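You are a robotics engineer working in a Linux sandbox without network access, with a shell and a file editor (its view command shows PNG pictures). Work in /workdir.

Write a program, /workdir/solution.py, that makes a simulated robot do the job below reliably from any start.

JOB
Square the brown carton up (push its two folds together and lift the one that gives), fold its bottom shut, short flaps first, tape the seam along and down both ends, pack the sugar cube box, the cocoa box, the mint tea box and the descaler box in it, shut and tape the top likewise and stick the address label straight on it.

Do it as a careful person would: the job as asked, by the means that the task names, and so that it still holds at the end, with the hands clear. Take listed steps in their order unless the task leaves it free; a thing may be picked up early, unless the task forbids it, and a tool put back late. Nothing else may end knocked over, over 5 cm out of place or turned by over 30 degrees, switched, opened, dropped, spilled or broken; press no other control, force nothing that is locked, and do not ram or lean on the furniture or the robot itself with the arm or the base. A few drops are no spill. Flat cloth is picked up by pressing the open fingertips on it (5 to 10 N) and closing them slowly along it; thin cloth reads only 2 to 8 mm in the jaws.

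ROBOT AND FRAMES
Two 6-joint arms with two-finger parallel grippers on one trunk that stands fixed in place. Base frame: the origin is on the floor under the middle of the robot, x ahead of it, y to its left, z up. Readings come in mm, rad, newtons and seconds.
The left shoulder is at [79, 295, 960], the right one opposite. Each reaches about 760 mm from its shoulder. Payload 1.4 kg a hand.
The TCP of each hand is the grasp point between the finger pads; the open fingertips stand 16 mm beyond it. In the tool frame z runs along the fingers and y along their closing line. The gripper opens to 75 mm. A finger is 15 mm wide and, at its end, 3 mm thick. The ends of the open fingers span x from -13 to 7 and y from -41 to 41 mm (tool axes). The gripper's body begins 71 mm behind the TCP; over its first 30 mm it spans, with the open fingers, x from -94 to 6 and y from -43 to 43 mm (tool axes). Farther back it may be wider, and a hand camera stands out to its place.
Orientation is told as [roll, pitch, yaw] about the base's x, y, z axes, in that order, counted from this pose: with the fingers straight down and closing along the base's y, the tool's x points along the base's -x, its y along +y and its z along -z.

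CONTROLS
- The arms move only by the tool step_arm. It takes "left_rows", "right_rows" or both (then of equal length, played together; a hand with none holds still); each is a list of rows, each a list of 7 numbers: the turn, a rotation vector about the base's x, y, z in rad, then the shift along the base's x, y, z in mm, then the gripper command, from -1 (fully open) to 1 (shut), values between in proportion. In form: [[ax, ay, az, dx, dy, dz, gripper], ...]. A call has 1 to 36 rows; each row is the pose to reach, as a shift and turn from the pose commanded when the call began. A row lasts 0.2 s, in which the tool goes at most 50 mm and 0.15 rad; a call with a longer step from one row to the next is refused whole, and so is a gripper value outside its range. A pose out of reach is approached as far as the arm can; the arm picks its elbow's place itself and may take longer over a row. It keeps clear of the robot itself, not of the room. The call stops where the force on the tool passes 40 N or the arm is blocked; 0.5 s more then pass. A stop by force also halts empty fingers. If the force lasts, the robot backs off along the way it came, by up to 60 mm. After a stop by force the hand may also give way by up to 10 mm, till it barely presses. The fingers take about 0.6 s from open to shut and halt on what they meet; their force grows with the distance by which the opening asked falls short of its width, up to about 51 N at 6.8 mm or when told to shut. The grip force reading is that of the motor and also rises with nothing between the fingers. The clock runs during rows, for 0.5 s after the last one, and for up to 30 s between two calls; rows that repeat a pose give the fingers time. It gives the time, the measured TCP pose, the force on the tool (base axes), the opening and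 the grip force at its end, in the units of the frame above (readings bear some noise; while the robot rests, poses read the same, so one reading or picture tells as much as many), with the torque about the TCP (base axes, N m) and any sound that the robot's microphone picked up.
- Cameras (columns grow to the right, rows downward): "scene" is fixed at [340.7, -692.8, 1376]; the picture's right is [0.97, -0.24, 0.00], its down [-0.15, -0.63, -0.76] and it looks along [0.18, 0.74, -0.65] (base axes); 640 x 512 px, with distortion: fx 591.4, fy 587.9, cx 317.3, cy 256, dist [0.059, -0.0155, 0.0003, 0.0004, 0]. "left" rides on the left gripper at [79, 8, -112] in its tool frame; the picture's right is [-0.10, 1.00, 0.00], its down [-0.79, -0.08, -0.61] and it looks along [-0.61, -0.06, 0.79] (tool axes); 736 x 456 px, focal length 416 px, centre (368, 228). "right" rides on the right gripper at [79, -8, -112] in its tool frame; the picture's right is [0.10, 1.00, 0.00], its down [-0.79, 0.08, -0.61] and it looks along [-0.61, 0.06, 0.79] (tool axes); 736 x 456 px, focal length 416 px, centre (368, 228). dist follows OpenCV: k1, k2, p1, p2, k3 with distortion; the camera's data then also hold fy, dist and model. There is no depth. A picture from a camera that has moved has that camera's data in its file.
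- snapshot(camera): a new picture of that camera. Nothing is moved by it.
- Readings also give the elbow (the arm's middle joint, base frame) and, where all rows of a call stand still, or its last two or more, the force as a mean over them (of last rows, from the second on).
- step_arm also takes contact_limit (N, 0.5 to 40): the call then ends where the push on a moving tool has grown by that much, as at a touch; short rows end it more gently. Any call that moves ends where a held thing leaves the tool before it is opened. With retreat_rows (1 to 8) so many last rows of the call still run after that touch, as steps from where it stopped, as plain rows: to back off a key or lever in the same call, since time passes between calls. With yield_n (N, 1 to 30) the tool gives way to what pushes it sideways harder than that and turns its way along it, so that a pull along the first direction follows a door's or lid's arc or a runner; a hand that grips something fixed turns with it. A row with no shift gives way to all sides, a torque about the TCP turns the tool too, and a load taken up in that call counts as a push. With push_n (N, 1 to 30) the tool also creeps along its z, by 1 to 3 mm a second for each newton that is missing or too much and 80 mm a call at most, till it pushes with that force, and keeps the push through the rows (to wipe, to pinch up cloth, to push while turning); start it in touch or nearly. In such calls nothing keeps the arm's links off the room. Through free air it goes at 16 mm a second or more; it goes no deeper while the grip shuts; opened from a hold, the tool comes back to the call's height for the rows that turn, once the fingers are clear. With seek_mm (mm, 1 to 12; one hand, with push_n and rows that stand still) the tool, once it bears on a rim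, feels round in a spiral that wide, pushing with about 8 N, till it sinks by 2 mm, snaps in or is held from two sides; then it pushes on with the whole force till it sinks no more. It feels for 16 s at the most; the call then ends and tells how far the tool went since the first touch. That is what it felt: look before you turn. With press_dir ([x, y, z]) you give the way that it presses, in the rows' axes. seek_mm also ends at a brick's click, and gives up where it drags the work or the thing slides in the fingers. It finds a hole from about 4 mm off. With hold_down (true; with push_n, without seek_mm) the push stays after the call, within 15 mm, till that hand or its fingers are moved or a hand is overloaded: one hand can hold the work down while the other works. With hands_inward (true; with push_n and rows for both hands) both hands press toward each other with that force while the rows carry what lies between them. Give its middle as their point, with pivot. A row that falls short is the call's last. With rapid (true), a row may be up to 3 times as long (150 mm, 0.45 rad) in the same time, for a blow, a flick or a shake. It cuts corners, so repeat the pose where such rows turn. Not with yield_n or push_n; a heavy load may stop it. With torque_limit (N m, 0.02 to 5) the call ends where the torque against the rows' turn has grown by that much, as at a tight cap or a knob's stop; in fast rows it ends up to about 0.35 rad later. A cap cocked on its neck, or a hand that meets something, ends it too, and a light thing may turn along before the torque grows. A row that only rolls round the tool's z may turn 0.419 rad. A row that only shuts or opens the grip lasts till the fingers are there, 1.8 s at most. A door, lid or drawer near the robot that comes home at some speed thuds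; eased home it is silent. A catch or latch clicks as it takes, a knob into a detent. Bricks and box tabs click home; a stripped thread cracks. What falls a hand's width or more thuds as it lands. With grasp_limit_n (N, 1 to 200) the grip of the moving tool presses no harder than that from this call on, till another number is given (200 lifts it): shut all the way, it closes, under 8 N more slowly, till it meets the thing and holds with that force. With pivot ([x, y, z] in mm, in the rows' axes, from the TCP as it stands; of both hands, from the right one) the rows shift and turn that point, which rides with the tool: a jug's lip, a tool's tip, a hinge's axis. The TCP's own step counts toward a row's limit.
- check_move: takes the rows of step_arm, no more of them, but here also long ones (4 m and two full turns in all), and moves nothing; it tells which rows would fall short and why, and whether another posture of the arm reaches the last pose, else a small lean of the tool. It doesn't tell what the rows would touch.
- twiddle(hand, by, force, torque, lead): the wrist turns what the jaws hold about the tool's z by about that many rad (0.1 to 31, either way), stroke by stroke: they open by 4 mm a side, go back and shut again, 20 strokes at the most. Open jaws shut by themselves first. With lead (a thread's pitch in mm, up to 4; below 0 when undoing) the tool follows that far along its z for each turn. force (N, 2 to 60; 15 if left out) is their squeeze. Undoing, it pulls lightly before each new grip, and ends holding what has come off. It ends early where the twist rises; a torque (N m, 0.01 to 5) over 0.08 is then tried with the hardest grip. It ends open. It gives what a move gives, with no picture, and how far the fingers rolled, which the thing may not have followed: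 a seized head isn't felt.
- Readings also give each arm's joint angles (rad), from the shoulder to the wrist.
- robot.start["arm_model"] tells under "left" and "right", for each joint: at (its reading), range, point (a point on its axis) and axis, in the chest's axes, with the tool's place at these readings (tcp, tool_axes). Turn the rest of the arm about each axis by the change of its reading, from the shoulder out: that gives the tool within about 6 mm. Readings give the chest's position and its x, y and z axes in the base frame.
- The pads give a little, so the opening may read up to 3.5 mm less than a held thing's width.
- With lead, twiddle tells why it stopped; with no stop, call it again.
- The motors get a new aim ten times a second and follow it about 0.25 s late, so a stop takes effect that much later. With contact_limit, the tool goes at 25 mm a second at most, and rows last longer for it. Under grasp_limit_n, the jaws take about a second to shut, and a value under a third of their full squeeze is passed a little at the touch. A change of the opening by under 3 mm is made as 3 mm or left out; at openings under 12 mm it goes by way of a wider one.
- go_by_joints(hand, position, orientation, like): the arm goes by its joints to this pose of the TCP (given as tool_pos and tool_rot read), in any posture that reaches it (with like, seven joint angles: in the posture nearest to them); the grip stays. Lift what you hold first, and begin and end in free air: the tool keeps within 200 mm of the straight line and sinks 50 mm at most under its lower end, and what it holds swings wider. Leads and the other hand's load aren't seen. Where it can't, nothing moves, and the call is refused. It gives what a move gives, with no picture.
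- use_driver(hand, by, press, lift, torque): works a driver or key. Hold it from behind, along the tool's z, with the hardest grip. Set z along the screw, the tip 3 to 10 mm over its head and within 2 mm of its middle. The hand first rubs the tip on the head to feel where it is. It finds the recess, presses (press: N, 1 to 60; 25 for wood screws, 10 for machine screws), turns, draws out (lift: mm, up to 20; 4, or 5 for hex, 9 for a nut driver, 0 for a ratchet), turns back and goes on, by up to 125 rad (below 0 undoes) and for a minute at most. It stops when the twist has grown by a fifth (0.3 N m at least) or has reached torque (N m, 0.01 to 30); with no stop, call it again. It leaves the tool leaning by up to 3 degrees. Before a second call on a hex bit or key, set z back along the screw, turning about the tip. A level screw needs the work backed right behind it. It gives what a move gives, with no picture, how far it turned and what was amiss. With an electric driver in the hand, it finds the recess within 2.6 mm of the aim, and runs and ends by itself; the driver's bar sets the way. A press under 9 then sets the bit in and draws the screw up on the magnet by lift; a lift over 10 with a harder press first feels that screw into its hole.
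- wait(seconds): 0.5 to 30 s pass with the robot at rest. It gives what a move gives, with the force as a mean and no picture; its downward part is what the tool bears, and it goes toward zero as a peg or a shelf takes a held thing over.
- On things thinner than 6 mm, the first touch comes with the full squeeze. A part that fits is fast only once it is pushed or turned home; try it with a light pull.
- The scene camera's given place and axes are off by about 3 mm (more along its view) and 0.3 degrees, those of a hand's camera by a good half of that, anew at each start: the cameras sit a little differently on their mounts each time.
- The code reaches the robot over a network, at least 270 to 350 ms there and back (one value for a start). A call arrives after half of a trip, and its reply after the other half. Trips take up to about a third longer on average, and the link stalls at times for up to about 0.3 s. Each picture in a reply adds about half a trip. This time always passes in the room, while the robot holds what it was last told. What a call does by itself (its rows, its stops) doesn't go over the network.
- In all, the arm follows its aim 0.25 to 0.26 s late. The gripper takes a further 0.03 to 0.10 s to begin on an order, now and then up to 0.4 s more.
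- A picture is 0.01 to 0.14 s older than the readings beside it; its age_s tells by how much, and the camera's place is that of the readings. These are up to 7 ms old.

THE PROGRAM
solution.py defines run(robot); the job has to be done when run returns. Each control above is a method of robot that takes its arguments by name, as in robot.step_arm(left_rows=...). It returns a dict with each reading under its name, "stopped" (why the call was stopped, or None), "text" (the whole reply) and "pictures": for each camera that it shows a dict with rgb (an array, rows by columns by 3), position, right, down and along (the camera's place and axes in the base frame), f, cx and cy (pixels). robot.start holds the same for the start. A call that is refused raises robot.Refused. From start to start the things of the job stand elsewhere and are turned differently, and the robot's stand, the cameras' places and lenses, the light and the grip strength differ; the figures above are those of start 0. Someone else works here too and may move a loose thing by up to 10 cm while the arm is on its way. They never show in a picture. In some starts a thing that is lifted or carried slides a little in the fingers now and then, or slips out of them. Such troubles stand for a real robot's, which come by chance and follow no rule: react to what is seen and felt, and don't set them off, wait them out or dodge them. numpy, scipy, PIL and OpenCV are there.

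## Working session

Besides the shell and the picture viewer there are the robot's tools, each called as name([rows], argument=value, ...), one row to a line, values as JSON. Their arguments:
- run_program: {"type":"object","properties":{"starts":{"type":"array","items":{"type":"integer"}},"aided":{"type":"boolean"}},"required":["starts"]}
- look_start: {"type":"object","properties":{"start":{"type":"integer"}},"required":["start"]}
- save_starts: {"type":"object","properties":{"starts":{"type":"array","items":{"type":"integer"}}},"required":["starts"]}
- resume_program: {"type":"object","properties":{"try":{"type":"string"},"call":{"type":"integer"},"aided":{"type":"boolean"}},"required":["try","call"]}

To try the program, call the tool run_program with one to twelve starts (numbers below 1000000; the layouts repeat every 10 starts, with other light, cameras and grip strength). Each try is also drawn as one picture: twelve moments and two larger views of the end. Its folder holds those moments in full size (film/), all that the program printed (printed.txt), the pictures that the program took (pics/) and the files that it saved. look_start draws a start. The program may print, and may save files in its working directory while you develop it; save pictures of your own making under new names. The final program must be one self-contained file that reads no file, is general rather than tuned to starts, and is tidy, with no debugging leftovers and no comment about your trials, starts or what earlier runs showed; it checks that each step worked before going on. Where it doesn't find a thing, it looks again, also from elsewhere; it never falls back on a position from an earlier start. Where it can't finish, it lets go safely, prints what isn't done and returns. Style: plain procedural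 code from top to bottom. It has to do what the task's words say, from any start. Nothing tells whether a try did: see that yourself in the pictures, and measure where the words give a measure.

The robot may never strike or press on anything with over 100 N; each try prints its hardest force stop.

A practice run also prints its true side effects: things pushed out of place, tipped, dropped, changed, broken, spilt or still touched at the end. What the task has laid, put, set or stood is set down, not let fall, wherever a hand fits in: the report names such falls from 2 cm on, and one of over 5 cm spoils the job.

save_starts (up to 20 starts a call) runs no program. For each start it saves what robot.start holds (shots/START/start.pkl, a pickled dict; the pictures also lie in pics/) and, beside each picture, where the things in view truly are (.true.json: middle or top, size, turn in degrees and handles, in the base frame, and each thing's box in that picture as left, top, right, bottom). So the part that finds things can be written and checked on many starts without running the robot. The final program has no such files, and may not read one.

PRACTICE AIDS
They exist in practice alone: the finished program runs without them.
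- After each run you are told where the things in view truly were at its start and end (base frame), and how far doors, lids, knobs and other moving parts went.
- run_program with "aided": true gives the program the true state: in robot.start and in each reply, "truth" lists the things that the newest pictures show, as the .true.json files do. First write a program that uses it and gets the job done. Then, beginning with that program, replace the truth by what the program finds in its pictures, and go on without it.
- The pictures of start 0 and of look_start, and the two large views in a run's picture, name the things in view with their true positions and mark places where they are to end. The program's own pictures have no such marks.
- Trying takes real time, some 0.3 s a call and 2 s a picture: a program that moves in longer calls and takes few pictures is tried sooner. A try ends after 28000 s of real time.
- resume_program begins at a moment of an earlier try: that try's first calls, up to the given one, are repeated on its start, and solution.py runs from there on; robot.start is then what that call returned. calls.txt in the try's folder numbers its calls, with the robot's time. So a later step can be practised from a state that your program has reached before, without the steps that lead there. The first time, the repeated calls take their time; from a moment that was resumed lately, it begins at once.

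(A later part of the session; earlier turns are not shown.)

View /workdir/tmp/m.png

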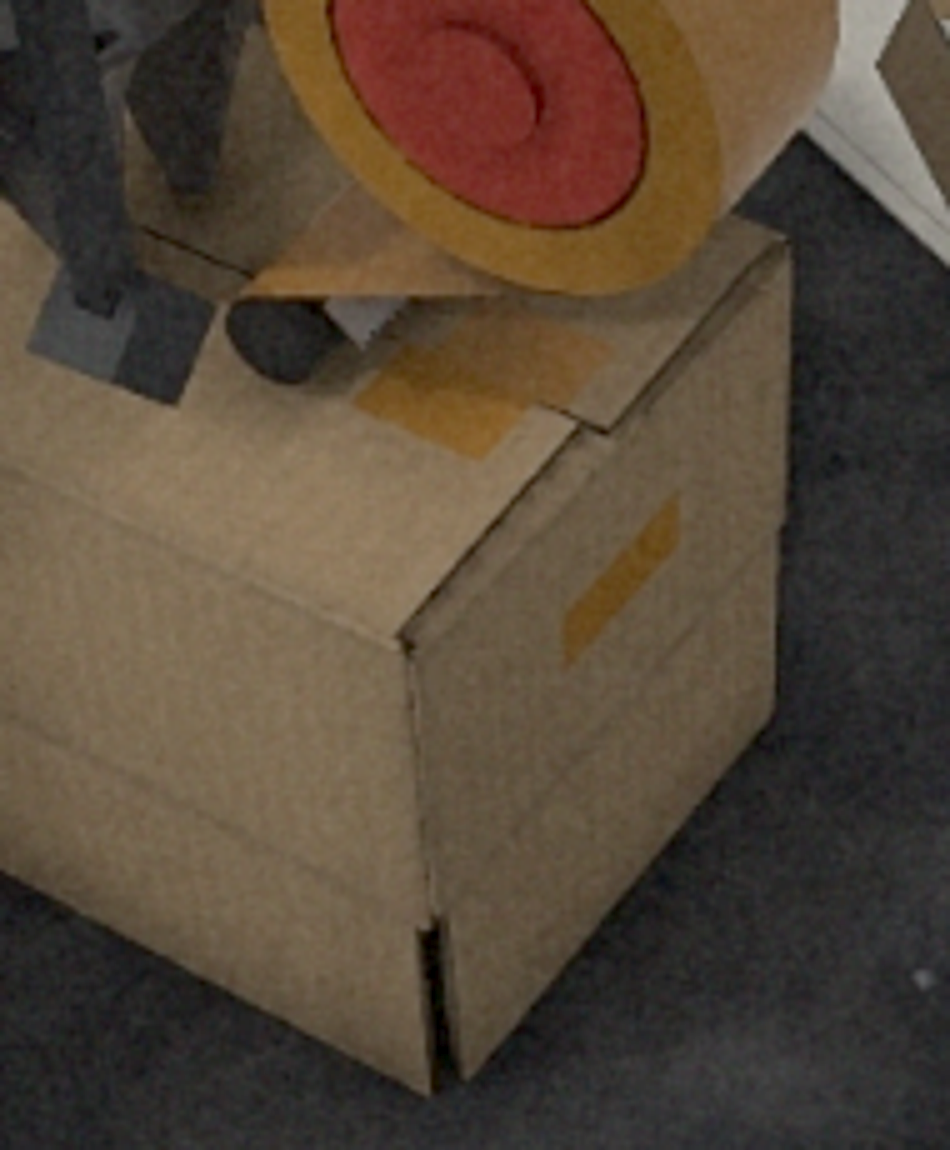

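```bash
cd /workdir && cat base.py
```

```text
import numpy as np, cv2, pickle, time
from scipy.spatial.transform import Rotation as Rot
from scipy.optimize import least_squares
np.set_printoptions(precision=1,suppress=True,linewidth=200)
R0=np.diag([-1.,1,-1])
EX,EY,EZ=np.eye(3)
SIDE={'left':1.,'right':-1.}
LIM=np.array([[-2.583,3.019],[-1.536,2.059],[0.035,3.054],[-1.536,1.536],[0.035,3.107],[-2.059,2.059]])
def rv(v): return Rot.from_rotvec(v).as_matrix()
def lg(R): return Rot.from_matrix(R).as_rotvec()
def Rx(a): return rv(EX*a)
def Ry(a): return rv(EY*a)
def Rz(a): return rv(EZ*a)
def Rof(rpy): return Rot.from_euler('xyz',rpy).as_matrix()@R0
def rpy(R): return Rot.from_matrix(R@R0).as_euler('xyz')
def unit(v): v=np.asarray(v,float); return v/np.linalg.norm(v)
def T(p,R=np.eye(3)):
    M=np.eye(4); M[:3,:3]=R; M[:3,3]=p; return M
def inv(M): return T(-M[:3,:3].T@M[:3,3],M[:3,:3].T)
def ap(M,p): return np.asarray(p,float)@M[:3,:3].T+M[:3,3]
def fk(h,q,full=False):
    s=-SIDE[h]
    R=Rz(s*q[0]); p=np.array([60,300*SIDE[h],960.])+R@[20,0,0]; pts=[p]
    R=R@Ry(q[1]); p=p+R@[0,0,264]; pts.append(p)
    R=R@Ry(q[2]); p=p+R@[-60,0,245]; pts.append(p)
    R=R@Ry(q[3]); p=p+R@[0,0,74]; pts.append(p)
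    R=R@Rx(s*(q[4]-np.pi/2))@Rz(s*q[5])
    M=T(p+R@[44,0,166.3],R)
    return (M,pts) if full else M
def ik(h,M):
    s=-SIDE[h]; R=M[:3,:3]; W=M[:3,3]-R@[44,0,166.3]-[60,300*SIDE[h],960.]
    az=np.arctan2(W[1],W[0]); Rl=Rz(-az)@R; z=Rl[:,2]
    th=np.arctan2(z[0],z[2]); 
    if th<-0.5: th+=2*np.pi
    b=-np.arcsin(np.clip(z[1],-1,1))
    R6=(Ry(th)@Rx(b)).T@Rl; q6=np.arctan2(R6[1,0],R6[0,0])
    r=np.hypot(W[0],W[1])-20-74*np.sin(th); zz=W[2]-74*np.cos(th)
    L2=np.hypot(245,60); d=np.hypot(r,zz); c=(d*d-264**2-L2**2)/(2*264*L2)
    if abs(c)>1: return None
    e=np.arccos(c); q2=np.arctan2(r,zz)-np.arctan2(L2*np.sin(e),264+L2*np.cos(e)); q3=e+np.arctan2(60,245)
    return np.array([s*az,q2,q3,th-q2-q3,np.pi/2+s*b,s*q6])
def margin(h,M):
    q=ik(h,M)
    if q is None: return -1.
    return float(min((q-LIM[:,0]).min(),(LIM[:,1]-q).min(),q[2]-0.45))
CAM={}
for h_,s_ in SIDE.items():
    a_=unit([-0.61,-0.06*s_,0.79]); r_=np.array([-0.1*s_,1,0]); r_=unit(r_-a_*(a_@r_))
    CAM[h_]=T([79,8*s_,-112],np.c_[r_,np.cross(a_,r_),a_])
class S: pass
G=S()
G.cal={h:np.zeros(18) for h in SIDE}; G.scene=np.zeros(6)
def dT(x): return T(x[:3],rv(np.asarray(x[3:6])/200))
def basefix(h,c): 
    o=T([60,300*SIDE[h],960.]); return o@dT(c[6:12])@inv(o)
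def ikq(h,M):
    q=ik(h,M)
    if q is None: raise ValueError(f'unreachable {h} {M[:3,3]}')
    return q
def true(h,M,c=None):
    c=G.cal[h] if c is None else c
    return basefix(h,c)@fk(h,ikq(h,M)+c[:6]/200)
def qread(h,M):
    q=ik(h,inv(basefix(h,G.cal[h]))@M)
    return None if q is None else q-G.cal[h][:6]/200
def read(h,M):
    q=qread(h,M)
    if q is None: raise ValueError(f'unreachable {h} {M[:3,3]}')
    return fk(h,q)
def room(h,M):
    q=qread(h,M)
    if q is None: return -1.
    return float(min((q-LIM[:,0]).min(),(LIM[:,1]-q).min(),q[2]-0.45))
def joints(r,h): return np.delete(np.array(r[h+'_joint angles']),2)
def meas(h,r=None):
    r=r or G.last
    return T(r[h+'_tool_pos'],Rof(r[h+'_tool_rot']))
def here(h): return true(h,meas(h))
def aim(h): return G.goal[h]
TIP0=np.array([-3,0,16.])
def force(h): return np.array(G.last.get(h+'_mean force',G.last[h+'_wrist_force']))
def width(h): return G.last[h+'_gripper_width']
LOGF=None
def log(*a):
    global LOGF
    LOGF=LOGF or open('dbg.txt','w'); print(*a,file=LOGF,flush=True)
def init(robot):
    G.robot=robot; G.last=robot.start; G.n=0; G.log=[]; G.truth={}
    if 'left_tool_pos' in G.last:
        G.cmd={}; G.goal={}; G.q={}; G.lag={}; G.trim={}; G.grip={h:-1. for h in SIDE}; G.load={h:(0,None) for h in SIDE}
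        for h in SIDE: resync(h)
def save(name):
    pickle.dump({k:v for k,v in G.__dict__.items() if k not in('robot','log')},open(f'st_{name}.pkl','wb')); print('SAVED',name,'call',G.n)
def load(robot,path):
    G.__dict__.update(pickle.load(open('/workdir/runs/'+path+'.pkl','rb'))); G.robot=robot; G.log=[]
    if not hasattr(G,'goal'):
        G.goal={h:true(h,G.cmd[h]) for h in SIDE}; G.q={h:ik(h,G.cmd[h]) for h in SIDE}; G.lag={h:np.zeros(6) for h in SIDE}; G.trim={h:np.zeros(6) for h in SIDE}; G.load={h:(0,None) for h in SIDE}
def interp(A,B,t):
    return T(A[:3,3]+(B[:3,3]-A[:3,3])*t,rv(lg(B[:3,:3]@A[:3,:3].T)*t)@A[:3,:3])
def nsteps(A,B,v,w=None):
    w=w or min(0.13,v*0.005)
    return max(1,int(np.ceil(max(np.linalg.norm(B[:3,3]-A[:3,3])/v,np.linalg.norm(lg(B[:3,:3]@A[:3,:3].T))/w))))
FRIC=np.array([4,11,9,10,9,7])/1000
def command(h,M):
    q=qread(h,M)
    if q is None: raise ValueError(f'unreachable {h} {M[:3,3]}')
    G.lag[h]=np.clip(G.lag[h]+4*(q-G.q[h]),-FRIC,FRIC); G.q[h]=q
    w,at=G.load[h]
    return fk(h,q+G.lag[h]+G.trim[h]+(jac(h,q,at)[2]*w/KJ if w else 0))
def resync(h):
    G.cmd[h]=meas(h); G.goal[h]=here(h); G.q[h]=qread(h,here(h)); G.lag[h]=np.zeros(6); G.trim[h]=np.zeros(6)
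def play(paths,grips={},quiet=False,**kw):
    rows={h:[] for h in paths}; cur=dict(G.cmd); n=len(next(iter(paths.values())))
    gs={h:np.broadcast_to(grips.get(h,G.grip[h]),n) for h in paths}
    for i in range(n):
        new={h:command(h,P[i]) for h,P in paths.items()}; k=max(nsteps(cur[h],new[h],48,0.145) for h in paths)
        for h in paths: rows[h]+=[(interp(cur[h],new[h],(j+1)/k),gs[h][i]) for j in range(k)]
        cur.update(new)
    for h,P in paths.items(): G.goal[h]=P[-1]
    for i in range(0,len(next(iter(rows.values()))),36):
        args={}
        for h,P in rows.items():
            C=G.cmd[h]
            args[h+'_rows']=[[round(float(x),5) for x in list(lg(M[:3,:3]@C[:3,:3].T))+list(M[:3,3]-C[:3,3])+[g]] for M,g in P[i:i+36]]
        r=G.robot.step_arm(**args,**kw); G.n+=1; G.last=r
        extra=[l for l in r['text'].split('\n') if not l.startswith(('left_','right_','chest','clock','left joints','right joints'))]
        short=any('short' in l or 'reach' in l for l in extra)
        if not quiet or extra:
            log(f'#{G.n} t={r["clock"]}',*[f'{h[0].upper()} {here(h)[:3,3]} e={here(h)[:3,3]-G.goal[h][:3,3]} r={np.degrees(lg(here(h)[:3,:3]@G.goal[h][:3,:3].T))} F={force(h)} w={width(h)}/{r[h+"_grasp_force"]};' for h in paths],extra or '')
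        for h,P in rows.items():
            G.cmd[h],G.grip[h]=P[i:i+36][-1]
            if r['stopped'] or 'push_n' in kw or 'yield_n' in kw: resync(h)
        if r['stopped']: break
    return r
def move(v=35,w=None,hold=0,grips={},**kw):
    goals={h:kw.pop(h) for h in SIDE if h in kw}
    goals={h:(g if isinstance(g,list) else [g]) for h,g in goals.items()}
    paths={h:[] for h in goals}; cur={h:aim(h) for h in goals}
    for k in range(len(next(iter(goals.values())))):
        n=max(nsteps(cur[h],goals[h][k],v,w) for h in goals)
        for h in goals:
            paths[h]+=[interp(cur[h],goals[h][k],(i+1)/n) for i in range(n)]; cur[h]=goals[h][k]
    for h in goals:
        paths[h]+=[cur[h]]*hold
        m=min(room(h,M) for M in paths[h])
        if m<0.01: log('MARGIN',h,m,qread(h,min(paths[h],key=lambda M:room(h,M))))
    return play(paths,grips,**kw)
def settle(*hs,tol=1.5,n=3,at=TIP0):
    for k in range(n):
        off=[h for h in hs if np.linalg.norm(ap(here(h),at)-ap(aim(h),at))>tol or np.linalg.norm(lg(here(h)[:3,:3]@aim(h)[:3,:3].T))>tol*0.012]
        if not off: break
        for h in off:
            e=G.q[h]-qread(h,here(h)); lag=np.where(abs(e)>0.003,np.sign(e)*FRIC,G.lag[h])
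            G.trim[h]=np.clip(G.trim[h]+np.where(lag*G.lag[h]>0,e,e*0.5),-0.06,0.06); G.lag[h]=np.where(lag*G.lag[h]>0,G.lag[h],(lag+G.lag[h]*0)*0.6)
        play({h:[aim(h)]*2 for h in off},quiet=True)
    log('   settled',k,*[(h,ap(here(h),at)-ap(aim(h),at)) for h in hs])
def jmove(v=42,grips={},quiet=False,**goals):
    qs={h:(G.q[h],qread(h,M)) for h,M in goals.items()}
    for h,M in goals.items(): assert room(h,M)>0,(h,qs[h][1])
    n=2
    while True:
        P={h:[true(h,fk(h,a+(b-a)*i/n)) for i in range(n+1)] for h,(a,b) in qs.items()}
        if max(nsteps(a,b,v,0.13) for p in P.values() for a,b in zip(p,p[1:]))==1: break
        n+=1+n//6
    return play({h:p[1:] for h,p in P.items()},grips,quiet)
def grip(h,g,n=3,**kw): return play({h:[aim(h)]*n},{h:g},**kw)
def gap(w): return 1-2*w/75
def wait(s): G.last=G.robot.wait(seconds=s); G.n+=1
def shift(M,d): return T(M[:3,3]+np.asarray(d,float),M[:3,:3])
def snap(c):
    r=G.robot.snapshot(camera=c); G.n+=1
    p=r['pictures'][c]; G.truth={t['name']:t for t in r.get('truth',[])}
    p['raw']=T(p['position'],np.c_[p['right'],p['down'],p['along']]); p['name']=c
    if c!='scene': p['hand']=meas(c); p['mount']=inv(meas(c))@p['raw']; p['width']=width(c)
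    p['pose']=campose(p)
    G.log.append(dict(n=G.n,cam=c,pic=p,truth=G.truth,hands={h:here(h) for h in SIDE},read={k:v for k,v in G.last.items() if k not in('pictures','truth')}))
    return p
def campose(p,c=None):
    h=p['name']
    if h=='scene': return p['raw']@dT(G.scene if c is None else c)
    c=G.cal[h] if c is None else c
    return true(h,p['hand'],c)@p['mount']@dT(c[12:])
def dump(): pickle.dump(G.log,open('log.pkl','wb'))
def view(h,target,az,el,dist,row=110,col=368,roll=0.):
    d=np.array([np.cos(az)*np.cos(el),np.sin(az)*np.cos(el),-np.sin(el)])
    r=np.array([-np.sin(az),np.cos(az),0]); Rc=np.c_[r,np.cross(d,r),d]@Rz(roll)
    ray=unit([(col-368)/416,(row-228)/416,1]); ax=np.cross(ray,EZ); 
    Rc=Rc@rv(unit(ax)*np.arccos(ray[2])) if np.linalg.norm(ax)>1e-6 else Rc
    return T(np.asarray(target,float)-d*dist,Rc)@inv(CAM[h])
def say(*names):
    o=[]
    for n,t in G.truth.items():
        if any(k in n for k in names):
            n=n.replace('brown carton ','').replace(' flap','').replace('bottom','b').replace('top','t')
            o.append(f"{n}={t['now']:.0f}" if 'now' in t else f"{n}={t.get('centre',t.get('top'))},y{t.get('yaw')},t{t.get('tilt')}")
    log('   TRUE',' | '.join(sorted(o)))
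KJ=np.array([80,80,80,10,10,10.])
TIP=np.array([-3,0,16.])
def tip(p,R,at=TIP): return T(np.asarray(p,float)-R@at,R)
def jac(h,q,at):
    M=fk(h,q); J=[]
    for d in np.eye(6)*1e-5:
        N=fk(h,q+d); J.append(np.r_[(ap(N,at)-ap(M,at))/1000,lg(N[:3,:3]@M[:3,:3].T)]/1e-5)
    return np.array(J).T
def press(h,M,F,at=TIP):
    q=qread(h,M)
    return M if q is None else true(h,fk(h,q+jac(h,q+G.cal[h][:6]/200,at)[:3].T@F/KJ))
def tipof(h,at=TIP): return ap(here(h),at)
def gunR(phi,lam):
    d=np.array([np.cos(phi),np.sin(phi),0]); x=-EZ*np.cos(lam)-d*np.sin(lam); y=-d*np.cos(lam)+EZ*np.sin(lam)
    return np.c_[x,y,np.cross(x,y)]
rad=np.radians
def tell(*skip):
    for n,t in G.truth.items():
        if not any(k in n for k in ('box','shirt','crate','carton','label')+skip): log('   T',{k:v for k,v in t.items() if k not in('box',)})
def anchor(h):
    M=read(h,aim(h)); G.last=G.robot.go_by_joints(hand=h,position=[float(x) for x in M[:3,3]],orientation=[float(x) for x in rpy(M[:3,:3])]); G.n+=1
    G.cmd[h]=M; G.q[h]=qread(h,aim(h)); G.lag[h]=np.zeros(6); G.trim[h]=np.zeros(6)
    log('anchor',h,here(h)[:3,3]-aim(h)[:3,3],np.degrees(lg(here(h)[:3,:3]@aim(h)[:3,:3].T)))
```

```bash
cd /workdir && cat vis.py aid.py
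```

```text
TH=3.2
CORN=np.array([(a,b,c) for a in(0,1) for b in(0,1) for c in(0,1)],float)
EDG=np.array([(i,j) for i in range(8) for j in range(i+1,8) if bin(i^j).count('1')==1])
def slab(o,a,b,c): return o+CORN@np.array([a,b,c])
def panels(skew,flaps=np.zeros(8)):
    """carton frame: origin mid of front wall's outer face, x along it (left fold at -x), y bottom->top, z inward.
    flaps: bottom front,right,back,left then top"""
    d=np.array([np.cos(skew),0,np.sin(skew)])*150
    c=[np.array([-105,0,TH]),np.array([105,0,TH])]; c+=[c[1]+d,c[0]+d]
    out=[]; fl=[[],[]]
    for i in range(4):
        a,b=c[i],c[(i+1)%4]; e=unit(b-a); n=np.array([e[2],0,-e[0]]); hh=47. if i%2 else 50.5
        out.append(slab(a-EY*hh,b-a,EY*2*hh,n*TH))
        for k,s in enumerate((-1,1)):
            f=flaps[4*k+i]; v=EY*s*np.cos(f)-n*np.sin(f); m=n*np.cos(f)+EY*s*np.sin(f)
            fl[k].append(slab(a+e*3+EY*s*hh+n*TH/2-m*TH/2,b-a-6*e,v*76.3,m*TH))
    return np.array(out+fl[0]+fl[1])
def proj(p,X,C=None):
    Q=ap(inv(p['pose'] if C is None else C),X); z=np.maximum(Q[...,2],5); x=Q[...,0]/z; y=Q[...,1]/z
    if 'dist' in p:
        k1,k2,p1,p2,k3=p['dist']; r=np.minimum(x*x+y*y,1.5); g=1+r*(k1+r*(k2+r*k3))
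        x,y=x*g+2*p1*x*y+p2*(r+2*x*x),y*g+p1*(r+2*y*y)+2*p2*x*y
    return np.stack([x*p['f']+p['cx']-PIXOFF,y*p.get('fy',p['f'])+p['cy']-PIXOFF],-1)
PIXOFF=0.5
def sample(img,u): 
    return cv2.remap(img,u[...,0].astype('f4').reshape(len(u),-1),u[...,1].astype('f4').reshape(len(u),-1),cv2.INTER_LINEAR,borderMode=cv2.BORDER_REPLICATE).reshape(u.shape[:-1]+img.shape[2:])
def brown(p):
    a=cv2.GaussianBlur(p['rgb'].astype('f4'),(0,0),0.7); return a[...,0]-a[...,2]
def outline(p,B,C=None,step=8.,valid=None):
    H,W=p['rgb'].shape[:2]; U=proj(p,B,C); m=np.zeros((2*H,2*W),'u1')
    for u in U: cv2.fillConvexPoly(m,cv2.convexHull(np.clip((u*2+0.5)*4,-1e5,1e5).astype('i4')),1,shift=2)
    idx=[]
    for k,b in enumerate(B):
        for i,j in EDG:
            n=int(np.linalg.norm(b[i]-b[j])/step)
            idx+=[(k*8+i,k*8+j,(t+0.5)/n) for t in range(n)]
    idx=np.array(idx); I,J,t=idx[:,0].astype(int),idx[:,1].astype(int),idx[:,2:]
    V=B.reshape(-1,3); X=V[I]*(1-t)+V[J]*t; u=proj(p,X,C); d=proj(p,X+(V[J]-V[I])*0.01,C)-u
    n=np.c_[d[:,1],-d[:,0]]/np.maximum(np.linalg.norm(d,axis=1,keepdims=True),1e-9)
    def ins(o): q=np.round((u+n*o)*2+0.5).astype(int); return m[np.clip(q[:,1],0,2*H-1),np.clip(q[:,0],0,2*W-1)]>0
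    a=ins(0.7)|ins(3)|ins(6); b=ins(-0.7)|ins(-3)|ins(-6); n[a]*=-1
    keep=(a!=b)&(u[:,0]>4)&(u[:,0]<W-5)&(u[:,1]>4)&(u[:,1]<H-5)
    if valid is not None: keep&=valid[np.clip(u[:,1].astype(int),0,H-1),np.clip(u[:,0].astype(int),0,W-1)]
    return I[keep],J[keep],t[keep],u[keep],n[keep]
def edges(F,u,n,rad,valid=None,thr=4):
    o=np.arange(-rad-1,rad+1.1,0.5); pr=sample(F,u[:,None]+n[:,None]*o[None,:,None])
    g=(pr[:,:-4]-pr[:,4:]); o=o[2:-2]
    k=np.clip((g*(1-0.3*abs(o)/rad)).argmax(1),1,len(o)-2); i=np.arange(len(u))
    a,b,c=g[i,k-1],g[i,k],g[i,k+1]; off=o[k]+0.25*np.clip((a-c)/np.minimum(a-2*b+c,-1e-6),-2,2)
    e=u+n*off[:,None]; ok=b>thr
    if valid is not None: ok&=valid[np.clip(e[:,1].astype(int),0,F.shape[0]-1),np.clip(e[:,0].astype(int),0,F.shape[1]-1)]
    return e,ok
def draw(p,B,C=None,col=(0,255,0),img=None):
    img=p['rgb'].copy() if img is None else img
    for u in proj(p,B,C):
        for i,j in EDG: cv2.line(img,tuple((u[i]*4).astype(int).clip(-9999,9999).tolist()),tuple((u[j]*4).astype(int).clip(-9999,9999).tolist()),col,1,cv2.LINE_AA,2)
    return img

FINGER=np.array([(7,0,16),(-13,0,16),(7,3.5,16),(-13,3.5,16),(7,0,-71),(7,23,-62),(7,23,-71),(7,6,-8),(-62,0,-48),(-62,0,-71),(-62,23,-62),(-62,23,-71)],float)
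def handparts(w):
    out=[]
    for s in(1,-1):
        f=FINGER*[1,s,1]+[0,s*w/2,0]; out.append(f)
        out.append(slab(np.array([-96,s*w/2,-72.]),EX*60,EY*s*24,EZ*22))
        out.append(slab(np.array([-36,s*(w/2+23),-80.]),EX*44,EY*-s*62,EZ*18))
    out.append(slab(np.array([-94,-43,-101.]),EX*100,EY*86,EZ*30))
    out.append(slab(np.array([-76,-32,-240.]),EX*64,EY*64,EZ*140))
    return out
def paint(m,p,X,C=None):
    if ap(inv(p['pose'] if C is None else C),X)[:,2].min()>15:
        cv2.fillConvexPoly(m,cv2.convexHull(np.clip(proj(p,X,C),-5e3,5e3).astype('i4')),1)
def fingerfree(p,grow=12):
    m=np.zeros(p['rgb'].shape[:2],'u1')
    for X in handparts(p['width'])[:-1]: paint(m,p,X,p['mount'])
    return cv2.dilate(m,np.ones((2*grow+1,2*grow+1),'u1'))==0
def backproj(p,u,z):
    K=np.array([[p['f'],0,p['cx']-PIXOFF],[0,p.get('fy',p['f']),p['cy']-PIXOFF],[0,0,1]])
    x=cv2.undistortPoints(np.asarray(u,float).reshape(-1,1,2),K,np.array(p.get('dist',np.zeros(5)),float))[:,0]
    d=np.c_[x,np.ones(len(x))]@p['pose'][:3,:3].T; o=p['pose'][:3,3]
    return o+d*((z-o[2])/d[:,2])[:,None]
def topview(p,z,x0,x1,y0,y1,s=0.5):
    X,Y=np.meshgrid(np.arange(x0,x1,1/s),np.arange(y0,y1,1/s))
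    u=proj(p,np.stack([X,Y,X*0+z],-1)).astype('f4')
    return cv2.remap(p['rgb'],u[...,0],u[...,1],cv2.INTER_LINEAR)
def iscard(rgb):
    a=cv2.GaussianBlur(rgb.astype('f4'),(0,0),1); R,Gr,B=a.transpose(2,0,1); s=R+Gr+B+1
    return ((R-B)/s>0.08)&((R-B)/s<0.29)&((Gr-B)/(R-B+1e-3)>0.33)&((Gr-B)/(R-B+1e-3)<0.75)&(R-B>10)
FLAT=panels(np.radians(2.2))
def fitpose(p,B,C,rads,valid=None):
    F=brown(p); V=B.reshape(-1,3); x=np.zeros(6)
    for rad in rads:
        I,J,t,u,n=outline(p,B,C@dT(x),valid=valid)
        if len(u)<20: return C,np.eye(6),0.
        e,ok=edges(F,u,n,rad,valid,6); X=V[I]*(1-t)+V[J]*t
        f=lambda x: np.r_[((proj(p,X,C@dT(x))-e)*n).sum(1)[ok],x*0.01*rad]
        s=least_squares(f,x,loss='cauchy',f_scale=rad/4); x=s.x
    return C@dT(x),s.jac.T@s.jac,(abs(f(x)[:-6])<1.2).sum()/len(u)
def find_flat(p):
    m=cv2.morphologyEx(iscard(topview(p,760,150,800,-500,400)).astype('u1'),cv2.MORPH_CLOSE,np.ones((5,5),'u1'))
    m=cv2.morphologyEx(m,cv2.MORPH_OPEN,np.ones((15,15),'u1'))
    c=max(cv2.findContours(m,cv2.RETR_EXTERNAL,cv2.CHAIN_APPROX_NONE)[0],key=cv2.contourArea)
    (cx,cy),(a,b),ang=cv2.minAreaRect(c); yaw=np.radians(ang+(90 if b>a else 0)); yaw=yaw%np.pi-np.pi
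    TC=T([150+2*cx,-500+2*cy,750],Rz(yaw))@T([-75,0,0]); x=np.zeros(3); F=brown(p)
    pose=lambda x: TC@T([x[0],x[1],0],Rz(x[2]/200))
    for rad in (12,6,3,2):
        I,J,t,u,n=outline(p,ap(pose(x),FLAT)); e,ok=edges(F,u,n,rad); V=FLAT.reshape(-1,3); X=V[I]*(1-t)+V[J]*t
        f=lambda x: ((proj(p,ap(pose(x),X))-e)*n).sum(1)[ok]
        x=least_squares(f,x,loss='cauchy',f_scale=rad/4).x
    return pose(x),(abs(f(x))<1.2).sum()/len(u)
HANDPTS=np.array([(0,40,16),(0,-40,16),(-94,60,-60),(-94,-60,-60),(100,0,-112),(-44,0,-240.)])
def okpose(h,q):
    P=ap(fk(h,q),HANDPTS)
    return P[:,2].min()>850 and P[:,0].max()<620 and P[:,0].min()>200 and (P[:,1]*SIDE[h]).min()>-250
PRIOR=np.r_[2.5,6,6,8,6,8, 10,5,4,1.5,3,1.5, 2,2,3,0.8,0.8,0.8]
def calib_views(h,TC,q0,n):
    rng=np.random.default_rng(1)
    P=ap(TC,[(u,w,5) for u,w in [(-105,-120),(-105,0),(-105,120),(75,125),(75,-125),(255,-125),(255,0),(255,125)]])
    cand=[]
    for k in range(20000):
        q=rng.uniform(LIM[:,0]+0.15,LIM[:,1]-0.15); q[0]=rng.uniform(-0.3,1.3); q[2]=rng.uniform(0.6,2.6)
        q[3]=rng.uniform(1.9,3.5)-q[1]-q[2]
        if abs(q[3])>1.4 or not okpose(h,q): continue
        C=fk(h,q)@CAM[h]; X=ap(inv(C),P)
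        if X[:,2].min()<80 or X[:,2].mean()>420: continue
        u=X[:,:2]/X[:,2:]*416+[368,228]
        vis=(u[:,0]>15)&(u[:,0]<720)&(u[:,1]>15)&((u[:,1]<160)|((u[:,1]<340)&(u[:,0]>275)&(u[:,0]<445))|((u[:,1]<270)&(abs(u[:,0]-368)>260)))
        if vis.sum()<5: continue
        J=[]
        for d in np.diag(PRIOR):
            E=inv(C)@basefix(h,d)@fk(h,q+d[:6]/200)@CAM[h]@dT(d[12:]); J.append(np.r_[ap(E,X.mean(0))-X.mean(0),lg(E[:3,:3])*100])
        cand.append((q,np.array(J)@np.array(J).T))
        if len(cand)>=80: break
    H=np.eye(18); pick=[]
    for k in range(n):
        i=max(range(len(cand)),key=lambda i:np.linalg.slogdet(H+cand[i][1])[1]); q,Hi=cand.pop(i); H=H+Hi; pick.append(q)
    out=[]
    while pick:
        q=pick.pop(int(np.argmin([abs(q-q0).max() for q in pick])))
        if all(okpose(h,q0+(q-q0)*t) for t in np.linspace(0.1,1,10)): out.append(q); q0=q
    return out
def adjust(obs,TC):
    """obs: (picture, camera pose in carton frame, information)"""
    Ls=[np.linalg.cholesky(np.linalg.inv(np.linalg.inv(H)+np.diag([.5,.5,.5,1,1,1])*(0.02 if p['name']=='scene' else 0.3))).T for p,C,H in obs]
    def f(x):
        c={'left':x[:18],'right':x[18:36],'scene':x[36:42]}; A=inv(TC@T([x[42],x[43],0],Rz(x[44]/200))); r=[]
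        for (p,C,H),L in zip(obs,Ls):
            E=inv(C)@A@campose(p,c[p['name']]); r.append(L@np.r_[E[:3,3],lg(E[:3,:3])*200]*0.6)
        return np.concatenate(r+[x[:18]/PRIOR,x[18:36]/PRIOR,x[36:42]/[3,3,6,1,1,1],x[42:]/30])
    s=least_squares(f,np.r_[G.cal['left'],G.cal['right'],G.scene,0,0,0],loss='soft_l1',f_scale=2,max_nfev=10); x=s.x
    G.cal={'left':x[:18],'right':x[18:36]}; G.scene=x[36:42]
    for h in SIDE: G.goal[h]=true(h,fk(h,G.q[h]))
    log('adjust rms',np.sqrt(np.mean(s.fun**2)).round(2),x[:18],x[18:36],x[36:])
    return TC@T([x[42],x[43],0],Rz(x[44]/200))
PARKQ=np.array([-0.9,0.0,1.7,1.2,1.57,0]); HOMEQ=np.array([0.3,0.2,1.5,1.2,1.57,0])
def park(*hs): jmove(**{h:true(h,fk(h,PARKQ)) for h in hs or SIDE})
def home(*hs): jmove(**{h:true(h,fk(h,HOMEQ)) for h in hs or SIDE})
def calibrate():
    park(); p=snap('scene'); TC,sc=find_flat(p); log('flat',TC[:3,3],np.degrees(lg(TC[:3,:3])),sc)
    C,H,sc=fitpose(p,FLAT,inv(TC)@p['pose'],(3,2)); obs=[(p,C,H)]
    for h in ('right','left'):
        home(h); scs=[]
        for k,q in enumerate(calib_views(h,TC,HOMEQ,12)):
            jmove(quiet=True,**{h:true(h,fk(h,q))}); p=snap(h)
            C,H,sc=fitpose(p,FLAT,inv(TC)@p['pose'],(50,30,15,8,4,3),fingerfree(p)); scs.append(round(sc,2))
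            if sc>0.75:
                obs.append((p,C,H))
                if k<3: TC=adjust(obs,TC)
        log(h,scs); TC=adjust(obs,TC)
        home(h); park(h)
    log('flat',TC[:3,3],np.degrees(lg(TC[:3,:3])))
    G.TC=TC
from scipy.spatial import ConvexHull
from functools import lru_cache
from scipy.sparse.csgraph import dijkstra
from scipy.spatial.distance import cdist
def handall(w):
    return handparts(w)+[slab(np.array([62,-24,-132.]),EX*36,EY*48,EZ*36),np.array([(x,y,z+dz) for x,z in((-12,-190),(70,-125)) for y in(-6,6) for dz in(-8,8)],float),slab(np.array([-84,-45,-290.]),EX*80,EY*90,EZ*90)]
@lru_cache(None)
def planes(w): return [np.unique(ConvexHull(X).equations.round(4),axis=0) for X in handall(w)]
def cloud(B,step=12.):
    out=[]
    for b in B:
        e=[b[4]-b[0],b[2]-b[0],b[1]-b[0]]; g=np.meshgrid(*[np.linspace(0,1,int(np.linalg.norm(v)/step)+2) if np.linalg.norm(v)>5 else [0.5] for v in e])
        out.append(b[0]+np.stack([x.ravel() for x in g],1)@np.array(e))
    return np.concatenate(out)
def clearance(M,w,P,skip=0.):
    Q=ap(inv(M),P); Q=Q[(Q[:,2]<16-skip if skip else Q[:,2]<80)&(abs(Q[:,1])<140)]
    return min((Q@E[:,:3].T+E[:,3]).max(1).min() for E in planes(round(w))) if len(Q) else 99.
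def lowest(M,w): return min(ap(M,X)[:,2].min() for X in handall(w)[1:3]+handall(w)[4:])
HANDBALLS=np.array([(-3,0,0,12),(-22,0,-42,36),(-44,0,-85,62),(-44,0,-150,38),(-44,0,-205,42),(80,0,-114,28),(30,0,-158,14)],float)
def balls(h,q,w):
    M,J=fk(h,q,True); B=HANDBALLS.copy(); B[:2,3]+=w/2
    links=[np.r_[a+(b-a)*t,r] for a,b,r,n in((J[0],J[1],38,4),(J[1],J[2],38,5),(J[2],J[3],42,1)) for t in np.linspace(0,1,n+1)[1:]]
    return np.r_[np.c_[ap(M,B[:,:3]),B[:,3]],links]
def apart(A,B): return (np.linalg.norm(A[:,None,:3]-B[None,:,:3],axis=2)-A[:,None,3]-B[None,:,3]).min()
def block(M,size): return ap(M,(CORN-0.5)*size)
def obstacles(*without):
    groups=[cloud([block(*t)]) for n,t in G.things.items() if n not in without]
    if 'carton' not in without: groups.append(cloud(ap(G.carton[0],panels(*G.carton[1:]))))
    return np.concatenate(groups),np.cumsum([0]+[len(g) for g in groups[:-1]])
def free(h,q,w,obs,load=None):
    P,starts=obs; M=true(h,fk(h,q)); B=balls(h,q,w)[7:]; low=lowest(M,w)-750
    if load is not None:
        L=np.c_[ap(M,load[:,:3]),load[:,3]]; B=np.r_[B,L]; low=min(low,(L[:,2]-L[:,3]).min()-745)
    d=(cdist(P,B[:,:3])-B[:,3]).min(1); Q=ap(inv(M),P); near=np.flatnonzero((Q[:,2]<70)&(Q[:,2]>-340)&(abs(Q[:,1])<110)&(abs(Q[:,0])<150))
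    for E in planes(round(w)): d[near]=np.minimum(d[near],(Q[near]@E[:,:3].T+E[:,3]).max(1))
    return np.r_[np.minimum.reduceat(d,starts),low]
def route(h,goal,w,obs,other):
    """joint angles to pass through, by a lazy search over lifted and backed-off postures"""
    def spare(q): return np.r_[free(h,q,w,obs,G.bulk[h]),apart(balls(h,q,w),other)]
    ends=[G.q[h],qread(h,goal)]; given=[spare(q) for q in ends]; nodes=list(ends); rng=np.random.default_rng(0)
    for M in (aim(h),goal):
        inward=unit(np.r_[[60,300*SIDE[h]]-M[:2,3],0])
        for back,up,near in ((40,0,0),(90,0,0),(0,50,0),(0,110,0),(0,180,0),(50,60,0),(80,130,0),(0,80,60),(0,160,80)):
            N=shift(M,-M[:3,2]*back+EZ*up+inward*near)
            if room(h,N)>0.05: nodes.append(qread(h,N))
    while len(nodes)<60:
        N=T(rng.uniform([250,-80,930],[520,420,1130])*[1,SIDE[h],1],hand(rng.uniform(-1.2,0.4)*SIDE[h],rng.uniform(0,1.2),rng.uniform(-1.2,1.2)))
        if room(h,N)>0.1: nodes.append(qread(h,N))
    nodes=np.array(nodes); dist=abs(nodes[:,None]-nodes[None]).max(2)+0.05
    def lack(i,j):
        worst=0.
        for t in np.linspace(0,1,int(dist[i,j]/0.04)+2)[1:]:
            q=nodes[i]+(nodes[j]-nodes[i])*t
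            need=np.minimum(28,np.min([s+50*abs(q-e).max() for s,e in zip(given,ends)],0))-3
            worst=max(worst,(need-spare(q)).max())
            if worst>25: break
        return worst
    known={}; cost=dist.copy()
    while True:
        before=dijkstra(cost,indices=1,return_predecessors=True)[1]; way=[0]
        while way[-1]!=1: way.append(before[way[-1]])
        new=[e for e in zip(way,way[1:]) if e not in known]
        if not new: return nodes[way],max(known[e] for e in zip(way,way[1:]))
        i,j=new[0]; known[i,j]=known[j,i]=lack(i,j); cost[i,j]=cost[j,i]=dist[i,j]+known[i,j]
def travel(grips={},without=(),**goals):
    obs=obstacles(*without)
    for h,M in goals.items():
        assert room(h,M)>0,(h,qread(h,M))
        o='left' if h=='right' else 'right'; w=max(width(h),(1-grips.get(h,1))*37.5)
        way,lack=route(h,M,w,obs,balls(o,G.q[o],width(o))); path=[]; log('travel',h,len(way)-2,'lack %.0f'%lack)
        for a,b in zip(way,way[1:]):
            n=2
            while True:
                Q=[true(h,fk(h,a+(b-a)*i/n)) for i in range(n+1)]
                if max(nsteps(x,y,42,0.13) for x,y in zip(Q,Q[1:]))==1: break
                n+=1+n//6
            path+=Q[1:]+Q[-1:]
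        play({h:path},grips,True)
G.things={}; G.bulk={h:None for h in SIDE}
NAMES=['front','right','back','left']
def truth_carton(prev=None):
    t={k.replace('brown carton','').strip():v for k,v in G.truth.items() if k.startswith('brown carton')}
    C,skew,fl=prev or G.carton; fl=fl.copy()
    for n in ('left wall','right wall'):
        if n in t: skew=rad(t[n]['now'])
    if 'back wall' in t: skew=np.pi-rad(t['back wall']['now'])
    keys=['','right wall','back wall','left wall']+[f'{n} {e} flap' for e in('bottom','top') for n in NAMES]
    for i,k in enumerate(keys[4:]):
        if k in t: fl[i]=rad(t[k]['now'])
    P=panels(skew,fl).mean(1); idx=[i for i,k in enumerate(keys) if k in t]
    A=P[idx]; B=np.array([t[keys[i]]['centre'] for i in idx])
    R,_=Rot.align_vectors(B-B.mean(0),A-A.mean(0)); C=T(B.mean(0)-R.apply(A.mean(0)),R.as_matrix())
    return (C,skew,fl),len(idx),abs(ap(C,A)-B).max()
def report(tag=''):
    (C,skew,fl),n,e=truth_carton(); mid=ap(C,[75*np.cos(skew),0,TH+75*np.sin(skew)])
    log('   TRUE',tag,'mid',mid,'u',C[:3,0]*100,'w',C[:3,1]*100,'skew %.0f'%np.degrees(skew),'flaps',np.degrees(fl).round(),n,round(e,1))
    return C,skew,fl
def peek(tag='',cam='scene'):
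    snap(cam); G.carton=report(tag); tell('leaflet','gun','feeder'); note(G.truth.values())
def note(ts):
    for t in ts:
        n=t['name']
        if not n.startswith('brown carton') or 'leaflet' in n:
            if 'size' in t and 'centre' in t and 'leaflet' not in n: G.things[n]=(T(t['centre'],Rz(rad(t.get('yaw',0)))),np.array(t['size'],float))
def between(A,B,w=0):
    P=cloud([X for X in handall(w) if len(X)==8 ],8)
    return round(clearance(A,w,ap(B,P)))
```

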